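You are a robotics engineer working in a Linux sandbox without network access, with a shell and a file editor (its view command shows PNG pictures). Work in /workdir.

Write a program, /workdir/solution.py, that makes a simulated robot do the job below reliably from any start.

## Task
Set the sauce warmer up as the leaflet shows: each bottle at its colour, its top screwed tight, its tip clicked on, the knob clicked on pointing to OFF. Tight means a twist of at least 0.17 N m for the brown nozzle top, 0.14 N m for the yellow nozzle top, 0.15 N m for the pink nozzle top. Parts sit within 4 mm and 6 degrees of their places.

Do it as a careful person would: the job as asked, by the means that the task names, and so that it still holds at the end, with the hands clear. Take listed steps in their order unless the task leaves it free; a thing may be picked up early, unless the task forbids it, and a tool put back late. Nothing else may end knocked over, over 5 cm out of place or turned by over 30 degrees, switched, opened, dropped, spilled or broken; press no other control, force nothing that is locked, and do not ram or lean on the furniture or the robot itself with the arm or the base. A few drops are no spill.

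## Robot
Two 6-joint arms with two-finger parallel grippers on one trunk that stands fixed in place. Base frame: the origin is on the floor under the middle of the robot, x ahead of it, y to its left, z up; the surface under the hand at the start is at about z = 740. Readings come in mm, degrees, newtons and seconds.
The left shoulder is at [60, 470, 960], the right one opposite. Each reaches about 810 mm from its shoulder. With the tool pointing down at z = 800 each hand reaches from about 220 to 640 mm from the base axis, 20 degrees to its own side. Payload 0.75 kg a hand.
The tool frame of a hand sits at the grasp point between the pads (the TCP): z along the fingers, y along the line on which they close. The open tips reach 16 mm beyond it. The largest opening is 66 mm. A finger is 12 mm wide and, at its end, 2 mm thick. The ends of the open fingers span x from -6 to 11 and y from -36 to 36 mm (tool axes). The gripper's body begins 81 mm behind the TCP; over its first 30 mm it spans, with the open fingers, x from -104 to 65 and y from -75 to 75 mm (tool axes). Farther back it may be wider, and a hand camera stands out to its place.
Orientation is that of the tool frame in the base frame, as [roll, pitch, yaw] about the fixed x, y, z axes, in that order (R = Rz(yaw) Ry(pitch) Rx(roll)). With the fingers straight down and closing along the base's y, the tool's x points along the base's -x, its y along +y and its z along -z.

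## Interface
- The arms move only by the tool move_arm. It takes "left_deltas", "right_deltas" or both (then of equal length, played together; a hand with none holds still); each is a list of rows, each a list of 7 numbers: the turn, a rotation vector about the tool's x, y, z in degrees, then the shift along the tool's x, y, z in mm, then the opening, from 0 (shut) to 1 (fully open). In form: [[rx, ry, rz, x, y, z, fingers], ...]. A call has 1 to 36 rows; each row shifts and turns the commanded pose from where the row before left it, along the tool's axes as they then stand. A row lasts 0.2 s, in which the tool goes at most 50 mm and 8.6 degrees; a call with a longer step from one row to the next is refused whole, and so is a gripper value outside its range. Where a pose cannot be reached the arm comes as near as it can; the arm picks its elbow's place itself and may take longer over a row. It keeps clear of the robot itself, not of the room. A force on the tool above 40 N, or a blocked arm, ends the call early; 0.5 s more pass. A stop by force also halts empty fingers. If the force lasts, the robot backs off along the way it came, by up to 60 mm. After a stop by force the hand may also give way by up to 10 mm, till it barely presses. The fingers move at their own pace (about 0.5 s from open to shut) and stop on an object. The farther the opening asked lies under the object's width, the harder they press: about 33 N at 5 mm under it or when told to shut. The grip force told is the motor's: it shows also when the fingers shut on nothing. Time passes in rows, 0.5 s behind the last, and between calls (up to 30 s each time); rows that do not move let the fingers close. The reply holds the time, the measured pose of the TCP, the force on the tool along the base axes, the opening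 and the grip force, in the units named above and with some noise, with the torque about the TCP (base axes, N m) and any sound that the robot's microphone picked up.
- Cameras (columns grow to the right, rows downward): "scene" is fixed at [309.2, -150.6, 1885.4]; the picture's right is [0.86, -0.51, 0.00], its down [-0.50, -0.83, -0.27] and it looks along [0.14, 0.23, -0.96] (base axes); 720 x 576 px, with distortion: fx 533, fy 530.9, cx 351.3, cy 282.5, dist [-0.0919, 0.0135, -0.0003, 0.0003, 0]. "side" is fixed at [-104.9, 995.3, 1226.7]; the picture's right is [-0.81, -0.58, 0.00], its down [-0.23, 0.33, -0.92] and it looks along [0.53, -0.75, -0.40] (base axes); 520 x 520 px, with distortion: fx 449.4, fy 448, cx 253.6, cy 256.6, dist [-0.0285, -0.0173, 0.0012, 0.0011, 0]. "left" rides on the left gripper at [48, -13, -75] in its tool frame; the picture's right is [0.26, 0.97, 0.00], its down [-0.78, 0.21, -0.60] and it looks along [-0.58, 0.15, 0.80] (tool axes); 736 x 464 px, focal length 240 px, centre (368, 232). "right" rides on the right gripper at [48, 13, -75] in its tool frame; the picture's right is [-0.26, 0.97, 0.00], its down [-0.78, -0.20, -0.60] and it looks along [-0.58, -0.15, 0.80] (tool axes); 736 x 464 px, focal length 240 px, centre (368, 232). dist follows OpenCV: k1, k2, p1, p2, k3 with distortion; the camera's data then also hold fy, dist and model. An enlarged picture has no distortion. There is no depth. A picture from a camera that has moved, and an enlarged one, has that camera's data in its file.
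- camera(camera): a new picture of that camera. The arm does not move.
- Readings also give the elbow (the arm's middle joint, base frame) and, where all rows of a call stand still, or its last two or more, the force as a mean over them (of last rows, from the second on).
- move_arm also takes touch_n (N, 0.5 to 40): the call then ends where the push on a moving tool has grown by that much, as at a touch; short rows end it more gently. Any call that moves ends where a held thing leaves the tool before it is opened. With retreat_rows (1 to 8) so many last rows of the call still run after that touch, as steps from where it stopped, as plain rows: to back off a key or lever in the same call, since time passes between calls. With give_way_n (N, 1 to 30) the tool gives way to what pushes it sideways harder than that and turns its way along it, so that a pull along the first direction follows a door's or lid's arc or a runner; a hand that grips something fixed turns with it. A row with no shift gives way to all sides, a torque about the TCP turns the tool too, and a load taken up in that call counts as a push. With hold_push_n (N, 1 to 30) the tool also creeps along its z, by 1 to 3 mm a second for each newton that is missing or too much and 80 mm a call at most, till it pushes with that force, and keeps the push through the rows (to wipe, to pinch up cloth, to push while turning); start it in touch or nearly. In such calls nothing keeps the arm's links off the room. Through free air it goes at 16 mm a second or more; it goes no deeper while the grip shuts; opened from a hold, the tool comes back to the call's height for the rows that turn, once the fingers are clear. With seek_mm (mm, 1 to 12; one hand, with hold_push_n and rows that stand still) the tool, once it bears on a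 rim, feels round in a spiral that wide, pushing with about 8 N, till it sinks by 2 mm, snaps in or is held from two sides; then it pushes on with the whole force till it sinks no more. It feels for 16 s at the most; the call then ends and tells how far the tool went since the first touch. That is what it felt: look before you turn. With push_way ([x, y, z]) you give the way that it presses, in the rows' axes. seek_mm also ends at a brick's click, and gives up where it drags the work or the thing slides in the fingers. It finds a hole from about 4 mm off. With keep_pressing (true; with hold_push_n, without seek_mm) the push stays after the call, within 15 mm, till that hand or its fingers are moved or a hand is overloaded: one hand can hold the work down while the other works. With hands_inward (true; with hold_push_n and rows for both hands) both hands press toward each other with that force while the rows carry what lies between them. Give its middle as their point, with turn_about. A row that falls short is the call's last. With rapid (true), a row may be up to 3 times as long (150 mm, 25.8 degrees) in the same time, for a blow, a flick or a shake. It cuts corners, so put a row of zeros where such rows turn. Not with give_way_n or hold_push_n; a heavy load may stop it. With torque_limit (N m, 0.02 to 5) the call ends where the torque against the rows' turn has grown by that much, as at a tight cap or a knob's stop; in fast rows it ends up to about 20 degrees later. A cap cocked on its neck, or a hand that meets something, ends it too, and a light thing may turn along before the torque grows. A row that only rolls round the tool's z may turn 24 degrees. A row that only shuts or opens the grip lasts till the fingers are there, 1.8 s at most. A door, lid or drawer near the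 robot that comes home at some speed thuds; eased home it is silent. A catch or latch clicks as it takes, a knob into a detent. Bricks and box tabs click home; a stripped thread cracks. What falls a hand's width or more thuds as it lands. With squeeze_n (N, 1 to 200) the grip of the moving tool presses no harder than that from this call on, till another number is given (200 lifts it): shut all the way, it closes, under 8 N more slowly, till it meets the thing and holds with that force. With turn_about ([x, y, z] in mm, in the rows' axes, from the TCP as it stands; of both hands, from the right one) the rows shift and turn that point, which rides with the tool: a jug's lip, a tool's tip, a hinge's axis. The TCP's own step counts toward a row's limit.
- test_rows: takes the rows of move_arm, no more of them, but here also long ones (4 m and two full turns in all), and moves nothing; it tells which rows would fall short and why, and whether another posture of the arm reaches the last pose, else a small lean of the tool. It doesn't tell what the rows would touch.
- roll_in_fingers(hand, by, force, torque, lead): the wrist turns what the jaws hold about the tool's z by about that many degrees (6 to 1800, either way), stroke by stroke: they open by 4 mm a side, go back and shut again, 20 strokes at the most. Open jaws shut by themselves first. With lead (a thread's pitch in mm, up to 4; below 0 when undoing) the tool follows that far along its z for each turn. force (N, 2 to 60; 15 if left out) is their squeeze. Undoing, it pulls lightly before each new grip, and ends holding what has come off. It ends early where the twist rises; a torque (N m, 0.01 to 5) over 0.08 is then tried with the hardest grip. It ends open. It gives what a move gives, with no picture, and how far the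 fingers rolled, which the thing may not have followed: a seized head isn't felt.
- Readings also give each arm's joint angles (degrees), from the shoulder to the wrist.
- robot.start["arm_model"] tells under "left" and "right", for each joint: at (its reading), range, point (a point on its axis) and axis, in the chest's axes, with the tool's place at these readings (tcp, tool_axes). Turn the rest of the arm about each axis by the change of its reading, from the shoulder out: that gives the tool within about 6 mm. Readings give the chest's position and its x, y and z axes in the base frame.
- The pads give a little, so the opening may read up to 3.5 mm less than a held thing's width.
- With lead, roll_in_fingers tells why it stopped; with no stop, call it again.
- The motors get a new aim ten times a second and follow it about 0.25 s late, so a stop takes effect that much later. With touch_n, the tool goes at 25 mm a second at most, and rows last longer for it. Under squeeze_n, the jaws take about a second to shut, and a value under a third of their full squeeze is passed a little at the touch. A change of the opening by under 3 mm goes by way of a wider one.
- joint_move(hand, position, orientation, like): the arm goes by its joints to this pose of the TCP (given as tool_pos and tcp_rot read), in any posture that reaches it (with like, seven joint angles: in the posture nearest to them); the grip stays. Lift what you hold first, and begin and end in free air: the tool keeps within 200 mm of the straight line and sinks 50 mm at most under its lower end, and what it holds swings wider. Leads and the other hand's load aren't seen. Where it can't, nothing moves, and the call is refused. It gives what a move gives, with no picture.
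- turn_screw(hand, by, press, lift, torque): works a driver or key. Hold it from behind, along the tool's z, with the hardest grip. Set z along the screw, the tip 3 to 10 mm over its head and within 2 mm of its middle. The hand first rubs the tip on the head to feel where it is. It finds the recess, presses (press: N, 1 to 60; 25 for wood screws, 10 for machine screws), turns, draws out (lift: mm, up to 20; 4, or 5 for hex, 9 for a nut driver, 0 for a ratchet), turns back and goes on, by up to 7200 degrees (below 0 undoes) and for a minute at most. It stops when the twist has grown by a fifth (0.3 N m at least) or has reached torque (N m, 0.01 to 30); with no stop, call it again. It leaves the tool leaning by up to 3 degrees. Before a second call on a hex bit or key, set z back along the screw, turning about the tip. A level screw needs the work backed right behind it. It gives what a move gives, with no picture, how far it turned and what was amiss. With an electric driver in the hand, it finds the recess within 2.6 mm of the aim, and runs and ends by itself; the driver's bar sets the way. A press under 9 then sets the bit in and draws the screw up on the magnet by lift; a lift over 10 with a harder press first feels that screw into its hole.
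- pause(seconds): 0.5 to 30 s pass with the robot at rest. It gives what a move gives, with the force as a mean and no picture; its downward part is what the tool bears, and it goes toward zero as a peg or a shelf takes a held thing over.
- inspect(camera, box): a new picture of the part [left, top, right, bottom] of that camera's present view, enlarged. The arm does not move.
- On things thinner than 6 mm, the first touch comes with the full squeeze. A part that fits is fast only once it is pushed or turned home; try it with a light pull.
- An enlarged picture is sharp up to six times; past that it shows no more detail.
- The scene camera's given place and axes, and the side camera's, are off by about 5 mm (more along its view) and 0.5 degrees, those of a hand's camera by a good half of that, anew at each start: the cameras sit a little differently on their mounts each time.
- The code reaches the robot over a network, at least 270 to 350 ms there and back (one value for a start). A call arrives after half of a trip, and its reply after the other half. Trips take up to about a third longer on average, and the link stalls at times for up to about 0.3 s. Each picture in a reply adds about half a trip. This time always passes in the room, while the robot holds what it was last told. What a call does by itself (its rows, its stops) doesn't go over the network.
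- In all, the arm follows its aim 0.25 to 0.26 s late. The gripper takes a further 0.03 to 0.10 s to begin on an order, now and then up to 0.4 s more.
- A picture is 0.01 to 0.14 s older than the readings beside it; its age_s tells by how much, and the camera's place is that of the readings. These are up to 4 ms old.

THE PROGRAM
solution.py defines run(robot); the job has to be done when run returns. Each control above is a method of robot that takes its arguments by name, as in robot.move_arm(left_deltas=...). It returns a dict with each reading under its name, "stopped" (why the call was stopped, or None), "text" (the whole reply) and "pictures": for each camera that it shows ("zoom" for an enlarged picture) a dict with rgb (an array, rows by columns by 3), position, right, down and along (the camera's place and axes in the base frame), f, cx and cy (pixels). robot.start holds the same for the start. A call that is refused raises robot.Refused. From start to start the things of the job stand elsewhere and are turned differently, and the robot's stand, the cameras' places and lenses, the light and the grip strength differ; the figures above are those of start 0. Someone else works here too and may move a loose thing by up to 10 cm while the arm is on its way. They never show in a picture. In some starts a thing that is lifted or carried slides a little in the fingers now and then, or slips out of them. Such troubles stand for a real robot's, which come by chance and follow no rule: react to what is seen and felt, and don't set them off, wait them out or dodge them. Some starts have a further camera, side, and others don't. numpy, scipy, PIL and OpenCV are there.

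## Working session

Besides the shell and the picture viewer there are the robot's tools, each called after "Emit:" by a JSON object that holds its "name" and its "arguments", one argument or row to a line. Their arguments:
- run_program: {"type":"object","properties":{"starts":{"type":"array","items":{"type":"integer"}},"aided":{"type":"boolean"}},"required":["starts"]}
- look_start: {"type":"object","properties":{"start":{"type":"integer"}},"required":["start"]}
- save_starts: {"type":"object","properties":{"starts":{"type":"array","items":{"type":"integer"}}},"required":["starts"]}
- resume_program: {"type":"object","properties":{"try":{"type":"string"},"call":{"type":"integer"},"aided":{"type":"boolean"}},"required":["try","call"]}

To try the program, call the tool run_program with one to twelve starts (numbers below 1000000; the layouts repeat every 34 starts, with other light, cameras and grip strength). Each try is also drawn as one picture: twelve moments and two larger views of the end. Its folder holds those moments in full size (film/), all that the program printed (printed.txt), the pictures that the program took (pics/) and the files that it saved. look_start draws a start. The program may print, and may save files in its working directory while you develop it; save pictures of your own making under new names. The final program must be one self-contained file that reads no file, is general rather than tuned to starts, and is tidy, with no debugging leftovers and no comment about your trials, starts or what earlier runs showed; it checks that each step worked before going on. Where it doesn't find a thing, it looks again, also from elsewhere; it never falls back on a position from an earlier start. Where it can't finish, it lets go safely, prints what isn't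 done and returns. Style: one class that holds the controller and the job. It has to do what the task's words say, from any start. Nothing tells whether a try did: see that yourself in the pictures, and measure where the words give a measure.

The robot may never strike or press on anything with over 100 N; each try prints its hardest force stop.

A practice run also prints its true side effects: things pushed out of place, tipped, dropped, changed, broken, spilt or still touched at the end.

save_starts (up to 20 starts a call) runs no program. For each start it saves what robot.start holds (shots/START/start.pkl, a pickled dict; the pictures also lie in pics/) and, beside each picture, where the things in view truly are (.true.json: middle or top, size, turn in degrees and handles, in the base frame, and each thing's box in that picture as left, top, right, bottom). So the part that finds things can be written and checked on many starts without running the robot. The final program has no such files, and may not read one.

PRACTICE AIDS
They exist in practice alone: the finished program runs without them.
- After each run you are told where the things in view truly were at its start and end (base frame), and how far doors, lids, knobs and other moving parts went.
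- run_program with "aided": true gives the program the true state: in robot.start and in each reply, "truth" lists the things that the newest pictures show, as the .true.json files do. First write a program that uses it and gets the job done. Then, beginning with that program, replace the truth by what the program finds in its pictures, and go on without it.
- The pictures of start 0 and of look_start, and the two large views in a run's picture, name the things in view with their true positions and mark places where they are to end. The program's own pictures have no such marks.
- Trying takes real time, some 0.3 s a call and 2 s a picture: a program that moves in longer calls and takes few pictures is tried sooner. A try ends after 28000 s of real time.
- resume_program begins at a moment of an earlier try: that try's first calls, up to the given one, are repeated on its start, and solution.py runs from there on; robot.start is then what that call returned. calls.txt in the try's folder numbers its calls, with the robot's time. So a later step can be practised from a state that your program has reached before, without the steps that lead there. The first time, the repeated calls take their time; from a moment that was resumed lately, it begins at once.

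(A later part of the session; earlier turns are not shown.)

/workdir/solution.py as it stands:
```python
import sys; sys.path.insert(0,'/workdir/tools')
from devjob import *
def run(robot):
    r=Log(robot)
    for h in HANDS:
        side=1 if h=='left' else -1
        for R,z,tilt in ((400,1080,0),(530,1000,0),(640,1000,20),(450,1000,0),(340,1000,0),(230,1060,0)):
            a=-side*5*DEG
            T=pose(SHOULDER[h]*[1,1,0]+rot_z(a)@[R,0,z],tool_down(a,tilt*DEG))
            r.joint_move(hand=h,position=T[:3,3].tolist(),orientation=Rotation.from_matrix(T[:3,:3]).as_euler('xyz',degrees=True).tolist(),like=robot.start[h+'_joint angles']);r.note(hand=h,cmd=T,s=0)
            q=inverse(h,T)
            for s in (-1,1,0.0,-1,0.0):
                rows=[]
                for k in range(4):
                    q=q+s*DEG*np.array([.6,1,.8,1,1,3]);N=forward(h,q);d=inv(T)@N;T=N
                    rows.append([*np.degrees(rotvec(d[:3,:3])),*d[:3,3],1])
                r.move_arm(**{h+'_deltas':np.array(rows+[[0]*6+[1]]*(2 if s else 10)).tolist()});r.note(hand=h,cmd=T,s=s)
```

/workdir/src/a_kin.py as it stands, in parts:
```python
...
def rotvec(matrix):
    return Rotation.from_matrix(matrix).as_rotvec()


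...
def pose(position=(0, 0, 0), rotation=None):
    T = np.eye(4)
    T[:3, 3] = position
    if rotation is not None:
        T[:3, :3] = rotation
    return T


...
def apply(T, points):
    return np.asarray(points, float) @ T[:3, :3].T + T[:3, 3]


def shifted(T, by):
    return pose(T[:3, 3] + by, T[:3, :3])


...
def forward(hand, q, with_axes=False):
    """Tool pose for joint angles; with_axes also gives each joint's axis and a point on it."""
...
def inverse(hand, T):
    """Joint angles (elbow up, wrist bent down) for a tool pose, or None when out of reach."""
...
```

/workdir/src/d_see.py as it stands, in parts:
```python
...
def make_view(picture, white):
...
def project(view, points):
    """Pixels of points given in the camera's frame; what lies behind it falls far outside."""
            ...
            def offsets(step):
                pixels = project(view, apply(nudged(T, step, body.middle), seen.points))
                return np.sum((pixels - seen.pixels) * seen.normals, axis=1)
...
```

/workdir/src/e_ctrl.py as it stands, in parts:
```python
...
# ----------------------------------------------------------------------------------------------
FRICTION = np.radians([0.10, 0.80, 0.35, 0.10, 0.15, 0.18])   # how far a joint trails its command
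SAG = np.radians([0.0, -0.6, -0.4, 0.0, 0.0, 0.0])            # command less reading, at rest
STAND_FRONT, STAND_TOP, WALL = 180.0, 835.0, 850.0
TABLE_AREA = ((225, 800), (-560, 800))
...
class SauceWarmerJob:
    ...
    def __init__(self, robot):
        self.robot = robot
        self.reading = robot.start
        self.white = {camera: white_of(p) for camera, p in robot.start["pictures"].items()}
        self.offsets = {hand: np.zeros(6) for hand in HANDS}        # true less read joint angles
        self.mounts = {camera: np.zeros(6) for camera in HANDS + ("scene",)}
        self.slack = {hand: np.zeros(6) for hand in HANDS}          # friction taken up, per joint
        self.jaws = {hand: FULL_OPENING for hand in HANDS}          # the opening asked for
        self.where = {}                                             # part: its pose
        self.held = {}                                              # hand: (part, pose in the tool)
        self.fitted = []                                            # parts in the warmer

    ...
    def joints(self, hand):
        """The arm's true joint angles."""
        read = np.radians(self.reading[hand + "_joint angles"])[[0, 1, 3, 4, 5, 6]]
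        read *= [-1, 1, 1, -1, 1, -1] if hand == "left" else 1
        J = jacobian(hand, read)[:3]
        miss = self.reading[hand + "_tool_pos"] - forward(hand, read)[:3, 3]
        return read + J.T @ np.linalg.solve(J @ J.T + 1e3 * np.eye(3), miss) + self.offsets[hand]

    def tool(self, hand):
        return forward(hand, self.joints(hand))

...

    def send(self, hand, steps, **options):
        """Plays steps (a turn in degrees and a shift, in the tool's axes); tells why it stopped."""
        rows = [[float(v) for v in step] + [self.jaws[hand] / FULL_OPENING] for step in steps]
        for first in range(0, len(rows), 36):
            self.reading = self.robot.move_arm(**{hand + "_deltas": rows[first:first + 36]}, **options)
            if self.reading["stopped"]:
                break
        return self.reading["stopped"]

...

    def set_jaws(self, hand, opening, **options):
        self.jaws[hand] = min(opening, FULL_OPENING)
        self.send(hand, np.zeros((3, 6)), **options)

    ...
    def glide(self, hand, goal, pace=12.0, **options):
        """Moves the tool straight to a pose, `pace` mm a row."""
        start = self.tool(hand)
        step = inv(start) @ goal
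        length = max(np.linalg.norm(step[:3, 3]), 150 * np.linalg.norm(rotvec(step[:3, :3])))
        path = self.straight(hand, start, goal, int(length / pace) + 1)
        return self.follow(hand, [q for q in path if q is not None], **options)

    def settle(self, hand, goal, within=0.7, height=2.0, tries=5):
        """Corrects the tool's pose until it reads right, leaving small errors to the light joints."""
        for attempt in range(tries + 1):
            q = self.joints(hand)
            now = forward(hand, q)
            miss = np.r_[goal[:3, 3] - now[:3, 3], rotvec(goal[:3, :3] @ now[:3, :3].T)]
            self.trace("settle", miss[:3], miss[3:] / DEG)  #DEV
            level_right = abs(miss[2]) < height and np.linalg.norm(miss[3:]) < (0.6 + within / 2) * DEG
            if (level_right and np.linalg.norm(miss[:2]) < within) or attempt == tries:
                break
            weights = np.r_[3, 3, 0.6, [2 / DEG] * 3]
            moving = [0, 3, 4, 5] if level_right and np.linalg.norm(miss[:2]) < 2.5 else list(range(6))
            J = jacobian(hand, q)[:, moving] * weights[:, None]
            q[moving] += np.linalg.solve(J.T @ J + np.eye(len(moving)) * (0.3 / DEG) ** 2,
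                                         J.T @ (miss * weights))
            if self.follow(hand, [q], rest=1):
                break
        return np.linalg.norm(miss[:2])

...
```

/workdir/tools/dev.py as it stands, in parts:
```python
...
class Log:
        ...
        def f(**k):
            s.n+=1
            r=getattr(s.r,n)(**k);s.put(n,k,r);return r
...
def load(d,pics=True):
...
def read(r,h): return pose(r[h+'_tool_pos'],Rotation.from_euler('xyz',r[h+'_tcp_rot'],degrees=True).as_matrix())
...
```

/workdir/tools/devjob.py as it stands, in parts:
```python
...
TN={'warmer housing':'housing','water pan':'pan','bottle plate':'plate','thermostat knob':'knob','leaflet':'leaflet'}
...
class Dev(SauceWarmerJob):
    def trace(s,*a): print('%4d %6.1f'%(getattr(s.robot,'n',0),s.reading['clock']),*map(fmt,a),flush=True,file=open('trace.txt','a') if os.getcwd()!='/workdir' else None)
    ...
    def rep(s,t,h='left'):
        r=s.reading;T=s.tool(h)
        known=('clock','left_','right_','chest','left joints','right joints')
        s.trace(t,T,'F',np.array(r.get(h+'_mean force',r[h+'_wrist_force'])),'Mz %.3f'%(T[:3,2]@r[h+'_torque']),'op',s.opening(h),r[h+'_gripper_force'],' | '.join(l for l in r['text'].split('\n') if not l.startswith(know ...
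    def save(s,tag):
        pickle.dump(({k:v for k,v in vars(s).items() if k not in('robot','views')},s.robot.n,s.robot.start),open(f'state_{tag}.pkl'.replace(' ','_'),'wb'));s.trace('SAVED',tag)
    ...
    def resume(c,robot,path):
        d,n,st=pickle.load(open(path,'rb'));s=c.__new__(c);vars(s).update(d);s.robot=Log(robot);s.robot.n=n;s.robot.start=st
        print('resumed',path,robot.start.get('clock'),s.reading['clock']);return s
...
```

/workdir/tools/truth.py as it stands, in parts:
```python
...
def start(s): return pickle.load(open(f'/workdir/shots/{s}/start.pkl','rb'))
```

Emit:
{"name": "run_program", "arguments": {
  "starts": [1,2,3]
}}

```text
start 1: the program crashed; ended at 2 s after 1 calls; force stops 0; side effects: none; picture: runs/011_start1/film.png
truly, at the start (base frame, mm): warmer housing middle [455.0, 212.0, 788.0], turned -86.0 degrees; water pan middle [540.0, 530.0, 782.0], turned -102.0 degrees; bottle plate middle [295.0, 458.0, 757.0], turned -95.0 degrees; brown squeeze bottle middle [557.0, -172.0, 814.0], turned 110.0 degrees; yellow squeeze bottle middle [495.0, -72.0, 814.0], turned -124.0 degrees; pink squeeze bottle middle [578.0, -79.0, 814.0], turned 104.0 degrees; brown nozzle top middle [408.0, -35.0, 761.0], turned -121.0 degrees; brown tip cap middle [529.0, 18.0, 749.0], turned 100.0 degrees; yellow nozzle top middle [380.0, -115.0, 761.0], turned -171.0 degrees; yellow tip cap middle [268.0, -95.0, 749.0], turned 46.0 degrees; pink nozzle top middle [399.0, -197.0, 761.0], turned 162.0 degrees; pink tip cap middle [278.0, 112.0, 749.0], turned 165.0 degrees; thermostat knob middle [343.0, 110.0, 753.0], turned -83.0 degrees
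truly, at the end (base frame, mm): warmer housing middle [455.0, 212.0, 788.0], turned -86.0 degrees; water pan middle [540.0, 530.0, 782.0], turned -102.0 degrees; bottle plate middle [295.0, 458.0, 757.0], turned -95.0 degrees; brown squeeze bottle middle [557.0, -172.0, 814.0], turned 110.0 degrees; yellow squeeze bottle middle [495.0, -72.0, 814.0], turned -124.0 degrees; pink squeeze bottle middle [578.0, -79.0, 814.0], turned 104.0 degrees; brown nozzle top middle [408.0, -35.0, 761.0], turned -121.0 degrees; brown tip cap middle [529.0, 18.0, 749.0], turned 100.0 degrees; yellow nozzle top middle [380.0, -115.0, 761.0], turned -171.0 degrees; yellow tip cap middle [268.0, -95.0, 749.0], turned 46.0 degrees; pink nozzle top middle [399.0, -197.0, 761.0], turned 162.0 degrees; pink tip cap middle [278.0, 112.0, 749.0], turned 165.0 degrees; thermostat knob middle [343.0, 110.0, 753.0], turned -83.0 degrees; leaflet middle [724.0, 190.0, 873.0], turned -90.0 degrees
Traceback (most recent call last):
  File "solution.py", line 10, in run
    r.joint_move(hand=h,position=T[:3,3].tolist(),orientation=Rotation.from_matrix(T[:3,:3]).as_euler('xyz',degrees=True).tolist(),like=robot.start[h+'_joint angles']);r.note(hand=h,cmd=T,s=0)
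                                                                                                                                                                        ~~~~~~^^^^^^^^^^^^^^^^^^
TypeError: Log.note() got multiple values for argument 's'

start 2: the program crashed; ended at 2 s after 1 calls; force stops 0; side effects: none; picture: runs/011_start2/film.png
truly, at the start (base frame, mm): warmer housing middle [503.0, 149.0, 788.0], turned -89.0 degrees; water pan middle [620.0, 504.0, 782.0], turned 10.0 degrees; bottle plate middle [377.0, 462.0, 757.0], turned -120.0 degrees; brown squeeze bottle middle [469.0, -367.0, 814.0], turned -119.0 degrees; yellow squeeze bottle middle [496.0, -59.0, 814.0], turned 151.0 degrees; pink squeeze bottle middle [692.0, -157.0, 814.0], turned 136.0 degrees; brown nozzle top middle [291.0, -45.0, 761.0], turned -87.0 degrees; brown tip cap middle [496.0, -251.0, 749.0], turned -54.0 degrees; yellow nozzle top middle [497.0, -186.0, 761.0], turned -96.0 degrees; yellow tip cap middle [401.0, -249.0, 749.0], turned -172.0 degrees; pink nozzle top middle [308.0, -175.0, 761.0], turned 139.0 degrees; pink tip cap middle [348.0, -29.0, 749.0], turned 154.0 degrees; thermostat knob middle [365.0, 47.0, 753.0], turned -80.0 degrees; leaflet middle [703.0, 159.0, 873.0], turned -94.0 degrees
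truly, at the end (base frame, mm): warmer housing middle [503.0, 149.0, 788.0], turned -89.0 degrees; water pan middle [620.0, 504.0, 782.0], turned 10.0 degrees; bottle plate middle [377.0, 462.0, 757.0], turned -120.0 degrees; brown squeeze bottle middle [469.0, -367.0, 814.0], turned -119.0 degrees; yellow squeeze bottle middle [496.0, -59.0, 814.0], turned 151.0 degrees; pink squeeze bottle middle [692.0, -157.0, 814.0], turned 136.0 degrees; brown nozzle top middle [291.0, -45.0, 761.0], turned -87.0 degrees; brown tip cap middle [496.0, -251.0, 749.0], turned -54.0 degrees; yellow nozzle top middle [497.0, -186.0, 761.0], turned -96.0 degrees; yellow tip cap middle [401.0, -249.0, 749.0], turned -172.0 degrees; pink nozzle top middle [308.0, -175.0, 761.0], turned 139.0 degrees; pink tip cap middle [348.0, -29.0, 749.0], turned 154.0 degrees; thermostat knob middle [365.0, 47.0, 753.0], turned -80.0 degrees; leaflet middle [703.0, 159.0, 873.0], turned -94.0 degrees
Traceback (most recent call last):
  File "solution.py", line 10, in run
    r.joint_move(hand=h,position=T[:3,3].tolist(),orientation=Rotation.from_matrix(T[:3,:3]).as_euler('xyz',degrees=True).tolist(),like=robot.start[h+'_joint angles']);r.note(hand=h,cmd=T,s=0)
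                                                                                                                                                                        ~~~~~~^^^^^^^^^^^^^^^^^^
TypeError: Log.note() got multiple values for argument 's'

start 3: the program crashed; ended at 2 s after 1 calls; force stops 0; side effects: none; picture: runs/011_start3/film.png
truly, at the start (base frame, mm): warmer housing middle [463.0, 101.0, 788.0], turned -82.0 degrees; water pan middle [617.0, 407.0, 782.0], turned 178.0 degrees; bottle plate middle [362.0, 418.0, 757.0], turned -74.0 degrees; brown squeeze bottle middle [688.0, -290.0, 814.0], turned -179.0 degrees; yellow squeeze bottle middle [539.0, -141.0, 814.0], turned 167.0 degrees; pink squeeze bottle middle [520.0, -224.0, 814.0], turned -80.0 degrees; brown nozzle top middle [458.0, -125.0, 761.0], turned 38.0 degrees; brown tip cap middle [679.0, -161.0, 749.0], turned -157.0 degrees; yellow nozzle top middle [313.0, -207.0, 761.0], turned -42.0 degrees; yellow tip cap middle [553.0, -341.0, 749.0], turned -139.0 degrees; pink nozzle top middle [390.0, -359.0, 761.0], turned -85.0 degrees; pink tip cap middle [294.0, -85.0, 749.0], turned -134.0 degrees; thermostat knob middle [284.0, 92.0, 753.0], turned -134.0 degrees; leaflet middle [712.0, 81.0, 873.0], turned -91.0 degrees
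truly, at the end (base frame, mm): warmer housing middle [463.0, 101.0, 788.0], turned -82.0 degrees; water pan middle [617.0, 407.0, 782.0], turned 178.0 degrees; bottle plate middle [362.0, 418.0, 757.0], turned -74.0 degrees; brown squeeze bottle middle [688.0, -290.0, 814.0], turned -179.0 degrees; yellow squeeze bottle middle [539.0, -141.0, 814.0], turned 167.0 degrees; pink squeeze bottle middle [520.0, -224.0, 814.0], turned -80.0 degrees; brown nozzle top middle [458.0, -125.0, 761.0], turned 38.0 degrees; brown tip cap middle [679.0, -161.0, 749.0], turned -157.0 degrees; yellow nozzle top middle [313.0, -207.0, 761.0], turned -42.0 degrees; yellow tip cap middle [553.0, -341.0, 749.0], turned -139.0 degrees; pink nozzle top middle [390.0, -359.0, 761.0], turned -85.0 degrees; pink tip cap middle [294.0, -85.0, 749.0], turned -134.0 degrees; thermostat knob middle [284.0, 92.0, 753.0], turned -134.0 degrees
Traceback (most recent call last):
  File "solution.py", line 10, in run
    r.joint_move(hand=h,position=T[:3,3].tolist(),orientation=Rotation.from_matrix(T[:3,:3]).as_euler('xyz',degrees=True).tolist(),like=robot.start[h+'_joint angles']);r.note(hand=h,cmd=T,s=0)
                                                                                                                                                                        ~~~~~~^^^^^^^^^^^^^^^^^^
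TypeError: Log.note() got multiple values for argument 's'
```

```bash
cd /workdir && cat > /tmp/t2.py <<'E'
import sys; sys.path.insert(0,'/workdir/tools')
from devjob import *
np.set_printoptions(precision=2,suppress=True,linewidth=250,floatmode='fixed',sign=' ')
for s in (1,2,3):
    L=load('runs/011_start%d'%s,False);D=[]
    for (n,k,r),(n2,k2,_) in zip(L,L[1:]):
        if n2=='note':
            h=k2['hand'];q=inverse(h,read(r,h));_,ax,p=forward(h,q,True)
            D.append((h,(inverse(h,k2['cmd'])-q)/DEG,np.linalg.norm((p[3]-p[0])[:2]),np.linalg.norm((p[3]-p[2])[:2]),ax[5]@r[h+'_torque']))
    for i in range(0,len(D),6):
        e=[d[1] for d in D[i:i+6]]
        print(s,D[i][0][0],'%3.0f %3.0f'%D[i][2:4],'mid',(e[2]+e[4])/2,'band',(e[2]-e[4])/2,'creep',(e[3]-e[2])[1:3],(e[5]-e[4])[1:3],'jm',e[0][1:3])
E
python3 /tmp/t2.py
```

```text
(no output)
```

```bash
cd /workdir && sed -i 's/,s=0)/)/; s/,s=s)/)/' solution.py
```

```text
(no output)
```

Emit:
{"name": "run_program", "arguments": {
  "starts": [1,2,3]
}}

```text
start 1: the program crashed; ended at 30 s after 13 calls; force stops 0; side effects: none; picture: runs/012_start1/film.png
truly, at the start (base frame, mm): warmer housing middle [455.0, 212.0, 788.0], turned -86.0 degrees; water pan middle [540.0, 530.0, 782.0], turned -102.0 degrees; bottle plate middle [295.0, 458.0, 757.0], turned -95.0 degrees; brown squeeze bottle middle [557.0, -172.0, 814.0], turned 110.0 degrees; yellow squeeze bottle middle [495.0, -72.0, 814.0], turned -124.0 degrees; pink squeeze bottle middle [578.0, -79.0, 814.0], turned 104.0 degrees; brown nozzle top middle [408.0, -35.0, 761.0], turned -121.0 degrees; brown tip cap middle [529.0, 18.0, 749.0], turned 100.0 degrees; yellow nozzle top middle [380.0,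 -115.0, 761.0], turned -171.0 degrees; yellow tip cap middle [268.0, -95.0, 749.0], turned 46.0 degrees; pink nozzle top middle [399.0, -197.0, 761.0], turned 162.0 degrees; pink tip cap middle [278.0, 112.0, 749.0], turned 165.0 degrees; thermostat knob middle [343.0, 110.0, 753.0], turned -83.0 degrees
truly, at the end (base frame, mm): warmer housing middle [455.0, 212.0, 788.0], turned -86.0 degrees; water pan middle [540.0, 530.0, 782.0], turned -102.0 degrees; bottle plate middle [295.0, 458.0, 757.0], turned -95.0 degrees; brown squeeze bottle middle [557.0, -172.0, 814.0], turned 110.0 degrees; yellow squeeze bottle middle [495.0, -72.0, 814.0], turned -124.0 degrees; pink squeeze bottle middle [578.0, -79.0, 814.0], turned 104.0 degrees; brown nozzle top middle [408.0, -35.0, 761.0], turned -121.0 degrees; brown tip cap middle [529.0, 18.0, 749.0], turned 100.0 degrees; yellow nozzle top middle [380.0, -115.0, 761.0], turned -171.0 degrees; yellow tip cap middle [268.0, -95.0, 749.0], turned 46.0 degrees; pink nozzle top middle [399.0, -197.0, 761.0], turned 162.0 degrees; pink tip cap middle [278.0, 112.0, 749.0], turned 165.0 degrees; thermostat knob middle [343.0, 110.0, 753.0], turned -83.0 degrees; leaflet middle [724.0, 190.0, 873.0], turned -90.0 degrees
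Traceback (most recent call last):
  File "solution.py", line 10, in run
    r.joint_move(hand=h,position=T[:3,3].tolist(),orientation=Rotation.from_matrix(T[:3,:3]).as_euler('xyz',degrees=True).tolist(),like=robot.start[h+'_joint angles']);r.note(hand=h,cmd=T)
    ~~~~~~~~~~~~^^^^^^^^^^^^^^^^^^^^^^^^^^^^^^^^^^^^^^^^^^^^^^^^^^^^^^^^^^^^^^^^^^^^^^^^^^^^^^^^^^^^^^^^^^^^^^^^^^^^^^^^^^^^^^^^^^^^^^^^^^^^^^^^^^^^^^^^^^^^^^^^^^^^^^^
  File "/workdir/tools/dev.py", line 15, in f
    r=getattr(s.r,n)(**k);s.put(n,k,r);return r
Refused: it found no way there; nothing moved

start 2: the program crashed; ended at 31 s after 13 calls; force stops 0; side effects: none; picture: runs/012_start2/film.png
truly, at the start (base frame, mm): warmer housing middle [503.0, 149.0, 788.0], turned -89.0 degrees; water pan middle [620.0, 504.0, 782.0], turned 10.0 degrees; bottle plate middle [377.0, 462.0, 757.0], turned -120.0 degrees; brown squeeze bottle middle [469.0, -367.0, 814.0], turned -119.0 degrees; yellow squeeze bottle middle [496.0, -59.0, 814.0], turned 151.0 degrees; pink squeeze bottle middle [692.0, -157.0, 814.0], turned 136.0 degrees; brown nozzle top middle [291.0, -45.0, 761.0], turned -87.0 degrees; brown tip cap middle [496.0, -251.0, 749.0], turned -54.0 degrees; yellow nozzle top middle [497.0, -186.0, 761.0], turned -96.0 degrees; yellow tip cap middle [401.0, -249.0, 749.0], turned -172.0 degrees; pink nozzle top middle [308.0, -175.0, 761.0], turned 139.0 degrees; pink tip cap middle [348.0, -29.0, 749.0], turned 154.0 degrees; thermostat knob middle [365.0, 47.0, 753.0], turned -80.0 degrees; leaflet middle [703.0, 159.0, 873.0], turned -94.0 degrees
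truly, at the end (base frame, mm): warmer housing middle [503.0, 149.0, 788.0], turned -89.0 degrees; water pan middle [620.0, 504.0, 782.0], turned 10.0 degrees; bottle plate middle [377.0, 462.0, 757.0], turned -120.0 degrees; brown squeeze bottle middle [469.0, -367.0, 814.0], turned -119.0 degrees; yellow squeeze bottle middle [496.0, -59.0, 814.0], turned 151.0 degrees; pink squeeze bottle middle [692.0, -157.0, 814.0], turned 136.0 degrees; brown nozzle top middle [291.0, -45.0, 761.0], turned -87.0 degrees; brown tip cap middle [496.0, -251.0, 749.0], turned -54.0 degrees; yellow nozzle top middle [497.0, -186.0, 761.0], turned -96.0 degrees; yellow tip cap middle [401.0, -249.0, 749.0], turned -172.0 degrees; pink nozzle top middle [308.0, -175.0, 761.0], turned 139.0 degrees; pink tip cap middle [348.0, -29.0, 749.0], turned 154.0 degrees; thermostat knob middle [365.0, 47.0, 753.0], turned -80.0 degrees; leaflet middle [703.0, 159.0, 873.0], turned -94.0 degrees
Traceback (most recent call last):
  File "solution.py", line 10, in run
    r.joint_move(hand=h,position=T[:3,3].tolist(),orientation=Rotation.from_matrix(T[:3,:3]).as_euler('xyz',degrees=True).tolist(),like=robot.start[h+'_joint angles']);r.note(hand=h,cmd=T)
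    ~~~~~~~~~~~~^^^^^^^^^^^^^^^^^^^^^^^^^^^^^^^^^^^^^^^^^^^^^^^^^^^^^^^^^^^^^^^^^^^^^^^^^^^^^^^^^^^^^^^^^^^^^^^^^^^^^^^^^^^^^^^^^^^^^^^^^^^^^^^^^^^^^^^^^^^^^^^^^^^^^^^
  File "/workdir/tools/dev.py", line 15, in f
    r=getattr(s.r,n)(**k);s.put(n,k,r);return r
Refused: it found no way there; nothing moved

start 3: the program crashed; ended at 30 s after 13 calls; force stops 0; side effects: none; picture: runs/012_start3/film.png
truly, at the start (base frame, mm): warmer housing middle [463.0, 101.0, 788.0], turned -82.0 degrees; water pan middle [617.0, 407.0, 782.0], turned 178.0 degrees; bottle plate middle [362.0, 418.0, 757.0], turned -74.0 degrees; brown squeeze bottle middle [688.0, -290.0, 814.0], turned -179.0 degrees; yellow squeeze bottle middle [539.0, -141.0, 814.0], turned 167.0 degrees; pink squeeze bottle middle [520.0, -224.0, 814.0], turned -80.0 degrees; brown nozzle top middle [458.0, -125.0, 761.0], turned 38.0 degrees; brown tip cap middle [679.0, -161.0, 749.0], turned -157.0 degrees; yellow nozzle top middle [313.0, -207.0, 761.0], turned -42.0 degrees; yellow tip cap middle [553.0, -341.0, 749.0], turned -139.0 degrees; pink nozzle top middle [390.0, -359.0, 761.0], turned -85.0 degrees; pink tip cap middle [294.0, -85.0, 749.0], turned -134.0 degrees; thermostat knob middle [284.0, 92.0, 753.0], turned -134.0 degrees; leaflet middle [712.0, 81.0, 873.0], turned -91.0 degrees
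truly, at the end (base frame, mm): warmer housing middle [463.0, 101.0, 788.0], turned -82.0 degrees; water pan middle [617.0, 407.0, 782.0], turned 178.0 degrees; bottle plate middle [362.0, 418.0, 757.0], turned -74.0 degrees; brown squeeze bottle middle [688.0, -290.0, 814.0], turned -179.0 degrees; yellow squeeze bottle middle [539.0, -141.0, 814.0], turned 167.0 degrees; pink squeeze bottle middle [520.0, -224.0, 814.0], turned -80.0 degrees; brown nozzle top middle [458.0, -125.0, 761.0], turned 38.0 degrees; brown tip cap middle [679.0, -161.0, 749.0], turned -157.0 degrees; yellow nozzle top middle [313.0, -207.0, 761.0], turned -42.0 degrees; yellow tip cap middle [553.0, -341.0, 749.0], turned -139.0 degrees; pink nozzle top middle [390.0, -359.0, 761.0], turned -85.0 degrees; pink tip cap middle [294.0, -85.0, 749.0], turned -134.0 degrees; thermostat knob middle [284.0, 92.0, 753.0], turned -134.0 degrees; leaflet middle [712.0, 81.0, 873.0], turned -91.0 degrees
Traceback (most recent call last):
  File "solution.py", line 10, in run
    r.joint_move(hand=h,position=T[:3,3].tolist(),orientation=Rotation.from_matrix(T[:3,:3]).as_euler('xyz',degrees=True).tolist(),like=robot.start[h+'_joint angles']);r.note(hand=h,cmd=T)
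    ~~~~~~~~~~~~^^^^^^^^^^^^^^^^^^^^^^^^^^^^^^^^^^^^^^^^^^^^^^^^^^^^^^^^^^^^^^^^^^^^^^^^^^^^^^^^^^^^^^^^^^^^^^^^^^^^^^^^^^^^^^^^^^^^^^^^^^^^^^^^^^^^^^^^^^^^^^^^^^^^^^^
  File "/workdir/tools/dev.py", line 15, in f
    r=getattr(s.r,n)(**k);s.put(n,k,r);return r
Refused: it found no way there; nothing moved
```

```bash
cd /workdir && sed -i 's/011_start/012_start/' /tmp/t2.py && python3 /tmp/t2.py
```

```text
1 l 413 299 mid [-0.12 -1.22 -0.12  0.07 -0.19 -0.15] band [ 0.28  1.15  0.13  0.03  0.45  0.52] creep [-0.04 -0.12] [ 0.04  0.25] jm [-2.33  0.12]
1 l 531 298 mid [-0.04 -1.73 -0.08  0.06 -0.03 -0.00] band [ 0.08  1.31  0.45  0.24  0.19  0.29] creep [ 0.03 -0.28] [ 0.16  0.13] jm [-0.11 -1.05]
2 l 411 299 mid [-0.02 -1.08 -0.21 -0.05 -0.17  0.13] band [ 0.12  0.96  0.18  0.05  0.32  0.17] creep [-0.05 -0.07] [ 0.06  0.18] jm [-2.10 -0.05]
2 l 531 298 mid [ 0.01 -1.69 -0.18 -0.04 -0.31 -0.16] band [ 0.07  1.07  0.30  0.04  0.21  0.14] creep [-0.12  0.05] [ 0.11  0.19] jm [-0.09 -1.14]
3 l 412 299 mid [ 0.07 -1.13 -0.14  0.07 -0.10  0.03] band [ 0.26  1.05  0.30  0.13  0.32  0.23] creep [-0.01 -0.21] [ 0.12  0.13] jm [-2.11  0.03]
3 l 532 298 mid [-0.01 -1.31 -0.67  0.06  0.15 -0.08] band [ 0.13  1.39  0.06  0.14  0.49  0.22] creep [-0.22 -0.08] [ 0.15  0.11] jm [-0.27 -0.87]
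```

```bash
cd /workdir && python3 - <<'E'
s=open('src/e_ctrl.py').read()
a=s.index('FRICTION = ');b=s.index('STAND_FRONT')
s=s[:a]+s[b:]
s=s.replace('''        self.slack = {hand: np.zeros(6) for hand in HANDS}          # friction taken up, per joint
''','''        self.aim = {hand: None for hand in HANDS}                   # the commanded pose, if known
        self.ways = {hand: np.zeros(6) for hand in HANDS}           # how each joint last turned
        self.extra = {hand: np.zeros((2, 6)) for hand in HANDS}     # lag learnt, back and forth
''')
a=s.index('    def send(');b=s.index('    def set_jaws')
s=s[:a]+'''    def command(self, hand, q):
        """The pose to command for true joint angles: the joints sag, and trail by their friction."""
        _, _, points = forward(hand, q, True)
        out = np.linalg.norm((points[3] - points[0])[:2])
        sag = np.radians([0, -0.003 * out, -0.25, 0, 0, 0])
        friction = np.radians([0.1, 0.2 + 0.0018 * out, 0.35, 0.1, 0.18, 0.18])
        ways, (back, forth) = self.ways[hand], self.extra[hand]
        lag = sag + ways * friction + ((1 - ways) * back + (1 + ways) * forth) / 2
        return forward(hand, q - self.offsets[hand] + lag)

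    def relax(self, hand):
        """Commands the pose that holds the arm where it is, which ends any push."""
        self.ways[hand][:] = 0
        aim = self.command(hand, self.joints(hand))
        angles = Rotation.from_matrix(aim[:3, :3]).as_euler("xyz", degrees=True)
        self.reading = self.robot.joint_move(hand=hand, position=aim[:3, 3].tolist(),
                                             orientation=angles.tolist(),
                                             like=self.reading[hand + "_joint angles"])
        self.aim[hand] = aim

    def send(self, hand, steps, **options):
        """Plays steps (a turn in degrees and a shift, in the tool's axes); tells why it stopped."""
        rows = [[float(v) for v in step] + [self.jaws[hand] / FULL_OPENING] for step in steps]
        for first in range(0, len(rows), 36):
            self.reading = self.robot.move_arm(**{hand + "_deltas": rows[first:first + 36]}, **options)
            if self.reading["stopped"]:
                break
        if self.reading["stopped"] or "hold_push_n" in options or "out of reach" in self.reading["text"]:
            self.aim[hand] = None
        elif self.aim[hand] is not None:
            for row in rows:
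                self.aim[hand] = self.aim[hand] @ pose(row[3:6], rot(np.radians(row[:3])))
        return self.reading["stopped"]

    def follow(self, hand, path, rest=2, learn=0.0, **options):
        """Moves through joint angles, a row each; `learn` takes that share of the miss to heart."""
        if self.aim[hand] is None:
            self.relax(hand)
        before, aim, steps = self.joints(hand), self.aim[hand], []
        for q in path:
            turning = np.clip(np.abs(q - before) / (0.04 * DEG) - 0.5, 0, 1)
            self.ways[hand] += (np.sign(q - before) - self.ways[hand]) * turning
            step = inv(aim) @ self.command(hand, q)
            turn, shift = rotvec(step[:3, :3]), step[:3, 3]
            count = int(max(np.linalg.norm(turn) / (8.5 * DEG), np.linalg.norm(shift) / 49)) + 1
            steps += [np.r_[turn / DEG, rot(-turn * k / count) @ shift] / count for k in range(count)]
            before, aim = q, aim @ step
        stopped = self.send(hand, steps + [np.zeros(6)] * rest, **options)
        if self.aim[hand] is not None:
            shares = np.clip(1 + np.outer((-1, 1), self.ways[hand]), 0, 1)
            self.extra[hand] = np.clip(self.extra[hand] + learn * shares * (before - self.joints(hand)),
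                                       -MOST_EXTRA, MOST_EXTRA)
        return stopped

'''+s[b:]
s=s.replace("STAND_FRONT, STAND_TOP","MOST_EXTRA = np.radians([0.4, 1.5, 1.2, 0.6, 0.8, 0.6])\nSTAND_FRONT, STAND_TOP",1)
s=s.replace("self.follow(hand, [q], rest=1)","self.follow(hand, [q], learn=0.7)")
open('src/e_ctrl.py','w').write(s)
s=open('tools/devjob.py').read()
s=s.replace("s=c.__new__(c);vars(s).update(d);","s=c(SimpleNamespace(start=st));vars(s).update(d);")
open('tools/devjob.py','w').write(s)
E
cat > solution.py <<'E'
import sys; sys.path.insert(0,'/workdir/tools')
from devjob import *
def run(robot):
    j=Dev.resume(robot,'/workdir/runs/009_start0/state_back.pkl')
    h='left'
    neck=apply(j.f.pose,[0,0,148.5])
    side=make_view(j.robot.start['pictures']['side'],1);u,v=project(side,apply(inv(side.told),neck));box=[int(x) for x in (u-40,v-40,u+40,v+40)]
    about=[float(v) for v in j.held[h][1][:3,3]]
    for s in range(4):
        T0=j.tool(h)
        for k in range(6):
            st=j.send(h,[[0,0,5,0,0,0]]*8+[[0]*6]*2,hold_push_n=25 if s else 8,torque_limit=0.3,turn_about=about);j.rep('turn')
            if st: break
        if st:
            for k in range(3): j.reading=j.robot.pause(seconds=0.5);j.rep('pause')
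        j.relax(h);j.rep('relax')
        if st: break
        T0[2,3]=j.tool(h)[2,3]
        j.set_jaws(h,50);j.rep('open')
        j.send(h,[[0,0,-20,0,0,0]]*12+[[0]*6]*2);j.rep('back');j.settle(h,T0,1,1.5)
        j.set_jaws(h,0);j.rep('shut');j.save('s%d'%s)
    j.set_jaws(h,56);j.glide(h,shifted(j.tool(h),50*UP));j.robot.inspect(camera='side',box=box);j.save('end')
E
```

```text
(no output)
```

Emit:
{"name": "resume_program", "arguments": {
  "try": "009_start0",
  "call": 194
}}

```text
start 0: the program ran to its end; ended at 477 s after 36 calls; force stops 1, the hardest at 42 N; side effects: none; picture: runs/013_start0/film.png
truly, at the start (base frame, mm): warmer housing middle [480.0, 181.0, 788.0], turned -91.0 degrees; water pan middle [602.0, 556.0, 782.0], turned -104.0 degrees; bottle plate middle [396.0, 563.0, 757.0], turned -94.0 degrees; brown squeeze bottle middle [605.0, -130.0, 814.0], turned 21.0 degrees; yellow squeeze bottle middle [568.0, -42.0, 814.0], turned 8.0 degrees; pink squeeze bottle middle [497.0, -132.0, 814.0], turned -178.0 degrees; brown nozzle top middle [483.0, -60.0, 761.0], turned -94.0 degrees; brown tip cap middle [259.0, -49.0, 749.0], turned 19.0 degrees; yellow nozzle top middle [367.0, -36.0, 761.0], turned 70.0 degrees; yellow tip cap middle [407.0, -311.0, 749.0], turned -104.0 degrees; pink nozzle top middle [505.0, -207.0, 761.0], turned -98.0 degrees; pink tip cap middle [347.0, 275.0, 749.0], turned 74.0 degrees; thermostat knob middle [337.0, 138.0, 753.0], turned 79.0 degrees; leaflet middle [721.0, 179.0, 873.0], turned -90.0 degrees
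truly, at the end (base frame, mm): warmer housing middle [481.0, 181.0, 788.0], turned -91.0 degrees; water pan middle [487.0, 212.0, 802.0], turned 89.0 degrees; bottle plate middle [488.0, 210.0, 851.0], turned -91.0 degrees; brown squeeze bottle middle [489.0, 281.0, 838.0], turned -178.0 degrees; yellow squeeze bottle middle [488.0, 212.0, 838.0], turned 96.0 degrees; pink squeeze bottle middle [487.0, 141.0, 838.0], turned -73.0 degrees; brown nozzle top middle [489.0, 281.0, 922.0], turned -180.0 degrees; brown tip cap middle [259.0, -49.0, 749.0], turned 19.0 degrees; yellow nozzle top middle [367.0, -36.0, 761.0], turned 70.0 degrees; yellow tip cap middle [407.0, -311.0, 749.0], turned -104.0 degrees; pink nozzle top middle [505.0, -207.0, 761.0], turned -98.0 degrees; pink tip cap middle [347.0, 275.0, 749.0], turned 74.0 degrees; thermostat knob middle [337.0, 138.0, 753.0], turned 79.0 degrees; leaflet middle [721.0, 179.0, 873.0], turned -90.0 degrees
resumed /workdir/runs/009_start0/state_back.pkl 398.7 398.7
```

```bash
cd /workdir; cut -c1-400 runs/013_start0/trace.txt
```

```text
 195  401.9 turn <492.1 284.0 926.6 y-155.0 t0.3> F [-6.3 3.0 7.5] Mz -0.019 op 38.70 32.90 
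 196  404.8 turn <492.3 281.4 926.2 y165.2 t0.5> F [-1.4 0.4 12.5] Mz -0.049 op 38.70 33.30 
 197  407.7 turn <491.4 278.9 925.9 y124.8 t0.6> F [2.9 -1.5 14.8] Mz -0.060 op 38.70 33.40 
 198  410.6 turn <490.3 278.0 925.5 y84.9 t0.4> F [3.8 -1.9 13.4] Mz -0.060 op 38.70 32.60 
 199  413.4 turn <488.0 278.7 925.1 y45.1 t0.2> F [3.1 -1.2 10.1] Mz -0.091 op 38.70 33.20 
 200  416.3 turn <486.8 280.5 924.7 y5.1 t0.3> F [4.5 -1.2 13.0] Mz -0.111 op 38.70 32.90 
 201  417.4 relax <486.8 280.5 924.9 y5.0 t0.4> F [2.4 -2.3 1.0] Mz 0.069 op 38.70 32.20 
 202  419.1 open <486.7 280.4 925.0 y5.0 t0.4> F [2.7 -1.0 -0.4] Mz 0.020 op 49.70 0.10 
 203  422.7 back <486.4 280.6 925.1 y-115.1 t0.2> F [0.50 -0.28 -0.66] Mz 0.040 op 49.70 0.00 
 203  422.7 settle [4.8 4.4 -0.2] [0.22 0.28 -0.53]
 204  424.2 settle [0.80 -0.70 0.11] [0.10 -0.04 -0.01]
 205  425.7 settle [-1.00 -0.10 -0.19] [0.20 0.52 -0.04]
 206  427.2 settle [-0.41 0.00 -0.09] [0.05 0.34 0.05]
 207  428.8 shut <491.5 284.9 925.0 y-115.7 t0.2> F [-5.9 2.9 0.9] Mz 0.041 op 39.00 33.10 
 207  428.8 SAVED s0
 208  431.7 turn <495.8 282.9 923.8 y-155.3 t2.1> F [-5.8 3.5 27.0] Mz -0.033 op 39.00 32.80 
 209  434.6 turn <496.6 279.2 923.3 y164.7 t2.7> F [-10.9 5.0 30.8] Mz -0.066 op 39.00 32.50 
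 210  437.5 turn <495.2 275.8 922.4 y125.1 t2.8> F [-4.3 2.1 33.1] Mz -0.179 op 39.00 33.20 
 211  440.4 turn <493.0 275.0 921.5 y85.1 t2.6> F [-2.6 0.3 34.1] Mz -0.179 op 39.30 33.00 
 212  443.3 turn <490.8 276.7 920.6 y44.9 t2.4> F [-6.0 2.1 31.5] Mz -0.185 op 39.50 32.60 
 213  446.2 turn <490.2 278.9 919.5 y4.8 t2.2> F [-2.2 1.2 29.5] Mz -0.097 op 39.00 33.70 
 214  447.4 relax <490.0 279.0 920.4 y4.8 t2.3> F [1.3 -0.8 3.2] Mz -0.029 op 39.00 32.80 
 215  449.1 open <489.9 278.8 920.7 y4.8 t2.3> F [-1.5 0.4 -0.8] Mz 0.031 op 49.90 0.10 
 216  452.8 back <490.0 278.9 920.6 y-115.7 t2.3> F [1.35 -0.54 -1.09] Mz 0.060 op 49.90 0.00 
 216  452.8 settle [1.5 6.0 -0.2] [0.7 2.1 -0.0]
 217  454.2 settle [0.80 0.80 0.53] [0.23 0.21 -0.06]
 218  455.8 settle [-1.10 -0.20 0.63] [0.06 0.32 -0.02]
 219  457.3 settle [-0.40 -0.80 0.84] [-0.07 0.04 -0.05]
 220  458.9 shut <490.9 285.9 919.8 y-115.7 t0.3> F [-7.3 3.5 -0.4] Mz 0.069 op 38.00 33.10 
 220  458.9 SAVED s1
 221  461.9 turn <496.2 282.0 918.2 y-155.7 t2.1> F [-4.1 1.3 26.1] Mz -0.049 op 38.20 32.60 
 222  464.7 turn <497.3 277.6 917.5 y164.9 t2.9> F [-3.8 2.0 32.1] Mz -0.139 op 38.20 33.40 
 223  467.4 turn <495.2 274.7 917.0 y128.6 t2.9> F [-0.3 0.4 5.7] Mz 0.023 op 38.20 32.90 stops so far: 1, the hardest at 42 N | stopped in row 9 (left hand): the force on the tool passed its limit at 42 N (the readings are from after the stop); the commanded pose is now the measured one
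 224  468.8 pause <495.2 274.8 917.1 y128.9 t2.9> F [0.6 -0.7 4.2] Mz 0.033 op 38.20 32.90 stops so far: 1, the hardest at 42 N
 225  470.1 pause <495.1 274.8 917.2 y128.9 t2.8> F [0.9 -0.7 3.4] Mz 0.044 op 38.20 33.70 stops so far: 1, the hardest at 42 N
 226  471.5 pause <495.1 274.8 917.2 y128.9 t2.9> F [0.6 -0.6 2.9] Mz 0.062 op 38.20 33.00 stops so far: 1, the hardest at 42 N
 227  472.6 relax <495.0 274.9 917.3 y128.9 t2.8> F [2.5 -1.6 -1.0] Mz 0.038 op 38.20 33.40 stops so far: 1, the hardest at 42 N
 230  476.5 SAVED end
```

```bash
cd /workdir && python3 - <<'E'
s=open('tools/devjob.py').read()
s=s.replace("    def save(s,tag):","""    def true(s,*names,cam='side'):
        r=s.robot.camera(camera=cam);T={TN.get(t['name'],t['name']):t for t in r.get('truth',[])}
        s.trace('      TRUE',*['%s %s y%s t%s'%(n,T[n]['centre'],T[n]['yaw'],T[n]['tilt']) for n in names if n in T]);return T
    def save(s,tag):""")
open('tools/devjob.py','w').write(s)
E
cat > solution.py <<'E'
import sys; sys.path.insert(0,'/workdir/tools')
from devjob import *
def run(robot):
    j=Dev.resume(robot,'/workdir/runs/009_start0/state_back.pkl')
    h='left';N=('brown top','brown bottle')
    print(j.true(*N)['brown top'])
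    about=[float(v) for v in j.held[h][1][:3,3]]
    for s in range(5):
        T0=j.tool(h)
        for k in range(4):
            st=j.send(h,[[0,0,7.5,0,0,0]]*8+[[0]*6]*2,hold_push_n=18 if s>1 else 8,torque_limit=0.3,turn_about=about);j.rep('turn');j.true(*N)
            if st: break
        if st:
            for k in range(3): j.reading=j.robot.pause(seconds=0.5);j.rep('pause')
        j.relax(h)
        if st: break
        T0[2,3]=j.tool(h)[2,3]
        j.set_jaws(h,50)
        j.send(h,[[0,0,-20,0,0,0]]*12+[[0]*6]*2);j.settle(h,T0,1.5,1.5)
        j.set_jaws(h,0);j.rep('shut');j.save('s%d'%s)
    j.set_jaws(h,56);j.glide(h,shifted(j.tool(h),50*UP));j.save('end')
E
```

```text
(no output)
```

Emit:
{"name": "resume_program", "arguments": {
  "try": "009_start0",
  "call": 194,
  "aided": true
}}

```text
start 0: the program ran to its end; ended at 519 s after 63 calls; force stops 0; side effects: none; picture: runs/014_start0/film.png
truly, at the start (base frame, mm): warmer housing middle [480.0, 181.0, 788.0], turned -91.0 degrees; water pan middle [602.0, 556.0, 782.0], turned -104.0 degrees; bottle plate middle [396.0, 563.0, 757.0], turned -94.0 degrees; brown squeeze bottle middle [605.0, -130.0, 814.0], turned 21.0 degrees; yellow squeeze bottle middle [568.0, -42.0, 814.0], turned 8.0 degrees; pink squeeze bottle middle [497.0, -132.0, 814.0], turned -178.0 degrees; brown nozzle top middle [483.0, -60.0, 761.0], turned -94.0 degrees; brown tip cap middle [259.0, -49.0, 749.0], turned 19.0 degrees; yellow nozzle top middle [367.0, -36.0, 761.0], turned 70.0 degrees; yellow tip cap middle [407.0, -311.0, 749.0], turned -104.0 degrees; pink nozzle top middle [505.0, -207.0, 761.0], turned -98.0 degrees; pink tip cap middle [347.0, 275.0, 749.0], turned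 74.0 degrees; thermostat knob middle [337.0, 138.0, 753.0], turned 79.0 degrees; leaflet middle [721.0, 179.0, 873.0], turned -90.0 degrees
truly, at the end (base frame, mm): warmer housing middle [481.0, 181.0, 788.0], turned -91.0 degrees; water pan middle [487.0, 212.0, 802.0], turned 89.0 degrees; bottle plate middle [488.0, 211.0, 851.0], turned -91.0 degrees; brown squeeze bottle middle [489.0, 283.0, 838.0], turned -126.0 degrees; yellow squeeze bottle middle [488.0, 212.0, 838.0], turned 96.0 degrees; pink squeeze bottle middle [487.0, 141.0, 838.0], turned -73.0 degrees; brown nozzle top middle [489.0, 283.0, 921.0], turned 88.0 degrees; brown tip cap middle [259.0, -49.0, 749.0], turned 19.0 degrees; yellow nozzle top middle [367.0, -36.0, 761.0], turned 70.0 degrees; yellow tip cap middle [407.0, -311.0, 749.0], turned -104.0 degrees; pink nozzle top middle [505.0, -207.0, 761.0], turned -98.0 degrees; pink tip cap middle [347.0, 275.0, 749.0], turned 74.0 degrees; thermostat knob middle [337.0, 138.0, 753.0], turned 79.0 degrees; leaflet middle [721.0, 179.0, 873.0], turned -90.0 degrees
resumed /workdir/runs/009_start0/state_back.pkl 398.7 398.7
{'name': 'brown nozzle top', 'centre': [488.0, 283.0, 927.0], 'size': [40.0, 40.0, 42.0], 'yaw': 60.0, 'tilt': 0, 'foot_top_z': [906.0, 948.0]}
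```

```bash
cd /workdir; grep -v settle runs/014_start0/trace.txt | sed 's/brown //g; s/\.0,/,/g' | cut -c1-330
```

```text
 195  398.7       TRUE top [488, 283, 927.0] y60.0 t0 bottle [489, 283, 838.0] y-157.0 t0
 196  402.5 turn <492.6 283.1 926.3 y-174.8 t0.5> F [-1.6 1.0 12.5] Mz -0.027 op 38.70 32.90 
 197  402.5       TRUE top [488, 283, 927.0] y1.0 t0 bottle [488, 283, 838.0] y-160.0 t0
 198  405.9 turn <492.0 278.5 925.9 y125.0 t0.7> F [-3.4 1.4 10.2] Mz -0.062 op 38.70 33.20 
 199  405.9       TRUE top [489, 282, 926.0] y-59.0 t0 bottle [489, 282, 838.0] y-161.0 t0
 200  409.4 turn <489.0 277.9 925.4 y65.1 t0.2> F [1.2 -0.5 9.9] Mz -0.060 op 38.70 33.40 
 201  409.4       TRUE top [489, 281, 926.0] y-119.0 t1 bottle [489, 282, 838.0] y-163.0 t1
 202  412.8 turn <486.7 280.7 924.7 y5.0 t0.4> F [10.2 -4.0 15.8] Mz -0.090 op 38.70 33.20 
 203  412.8       TRUE top [489, 282, 925.0] y-179.0 t1 bottle [489, 282, 838.0] y-165.0 t1
 208  423.1 shut <490.6 285.9 925.1 y-115.8 t0.2> F [-9.3 3.4 -0.3] Mz 0.020 op 39.00 33.00 
 208  423.1 SAVED s0
 209  426.0 turn <493.7 282.9 924.3 y-175.5 t0.8> F [-6.7 2.3 14.1] Mz -0.048 op 39.00 32.90 
 210  426.0       TRUE top [489, 283, 925.0] y121.0 t1 bottle [490, 282, 839.0] y-174.0 t1
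 211  429.4 turn <493.3 277.6 923.7 y124.7 t0.9> F [-8.7 3.0 13.3] Mz -0.093 op 39.00 33.30 
 212  429.4       TRUE top [490, 281, 924.0] y61.0 t0 bottle [490, 281, 838.0] y-175.0 t0
 213  432.9 turn <489.8 276.9 923.1 y64.7 t0.5> F [-2.8 0.7 8.9] Mz -0.142 op 39.00 33.20 
 214  432.9       TRUE top [490, 281, 924.0] y1.0 t0 bottle [490, 281, 838.0] y-175.0 t0
 215  436.4 turn <487.9 279.6 922.6 y4.8 t0.5> F [1.7 -1.3 12.7] Mz -0.112 op 39.00 33.30 
 216  436.4       TRUE top [490, 280, 923.0] y-59.0 t1 bottle [490, 281, 838.0] y-176.0 t1
 221  446.8 shut <490.6 287.0 922.4 y-115.7 t0.3> F [-6.3 2.6 0.8] Mz -0.089 op 38.70 33.20 
 221  446.8 SAVED s1
 222  449.7 turn <496.5 281.8 920.6 y-175.3 t2.0> F [1.1 -1.0 22.5] Mz -0.073 op 38.70 32.20 
 223  449.7       TRUE top [491, 282, 923.0] y-119.0 t0 bottle [490, 282, 838.0] y179.0 t1
 224  453.1 turn <493.9 276.0 919.7 y124.7 t2.1> F [-3.4 -0.3 22.2] Mz -0.106 op 38.50 32.60 
 225  453.1       TRUE top [490, 280, 922.0] y-179.0 t1 bottle [490, 281, 838.0] y177.0 t1
 226  456.6 turn <490.0 276.0 918.4 y64.8 t1.4> F [-2.9 -1.0 22.1] Mz -0.175 op 38.50 32.50 
 227  456.6       TRUE top [491, 281, 922.0] y120.0 t0 bottle [490, 281, 838.0] y175.0 t0
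 228  460.0 turn <487.8 279.3 917.8 y4.5 t1.5> F [-8.1 1.9 20.6] Mz -0.061 op 38.50 32.90 
 229  460.0       TRUE top [491, 280, 921.0] y59.0 t1 bottle [490, 281, 838.0] y175.0 t1
 234  470.2 shut <490.4 286.6 918.3 y-115.9 t0.3> F [-7.3 2.6 0.8] Mz -0.018 op 38.50 32.80 
 234  470.2 SAVED s2
 235  474.3 turn <496.7 281.8 917.3 y-175.6 t2.1> F [-11.6 3.6 20.8] Mz -0.098 op 38.50 33.40 
 236  474.3       TRUE top [491, 282, 921.0] y1.0 t0 bottle [491, 282, 838.0] y135.0 t0
 237  480.1 turn <494.3 276.7 917.1 y125.2 t2.0> F [-7.0 1.3 23.8] Mz -0.233 op 38.20 32.30 
 238  480.1       TRUE top [490, 280, 921.0] y-58.0 t2 bottle [490, 283, 839.0] y88.0 t2
 239  485.7 turn <489.4 277.1 916.2 y64.8 t1.3> F [-3.4 -0.8 21.9] Mz -0.236 op 38.20 32.70 
 240  485.7       TRUE top [490, 281, 921.0] y-117.0 t1 bottle [490, 282, 838.0] y29.0 t1
 241  490.7 turn <487.7 280.5 915.9 y4.5 t1.1> F [-3.9 -0.0 20.9] Mz -0.150 op 38.20 32.30 
 242  490.7       TRUE top [491, 281, 921.0] y-177.0 t1 bottle [490, 283, 838.0] y-31.0 t1
 247  501.1 shut <491.0 286.3 916.2 y-116.1 t0.1> F [-12.9 4.7 -0.4] Mz -0.000 op 38.70 33.10 
 247  501.1 SAVED s3
 248  505.2 turn <495.8 282.2 915.0 y-175.7 t1.7> F [-7.7 2.4 23.3] Mz -0.120 op 38.70 33.10 
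 249  505.2       TRUE top [491, 282, 921.0] y122.0 t0 bottle [490, 282, 838.0] y-92.0 t0
 250  509.1 turn <495.4 277.6 915.5 y149.8 t2.1> F [3.5 -2.2 6.0] Mz 0.100 op 38.70 33.00 stopped in row 6 (left hand): the torque grew by the amount asked; the commanded pose is now the measured one
 251  509.1       TRUE top [491, 280, 921.0] y88.0 t1 bottle [490, 281, 839.0] y-126.0 t1
 252  511.1 pause <495.2 277.6 915.6 y150.0 t2.1> F [5.1 -3.1 4.9] Mz 0.038 op 38.70 32.70 
 253  512.4 pause <495.1 277.6 915.6 y150.0 t2.1> F [4.7 -2.9 4.6] Mz 0.069 op 38.70 33.40 
 254  513.9 pause <495.1 277.7 915.6 y150.1 t2.2> F [4.2 -2.4 4.1] Mz 0.038 op 38.70 33.10 
 257  519.0 SAVED end
```

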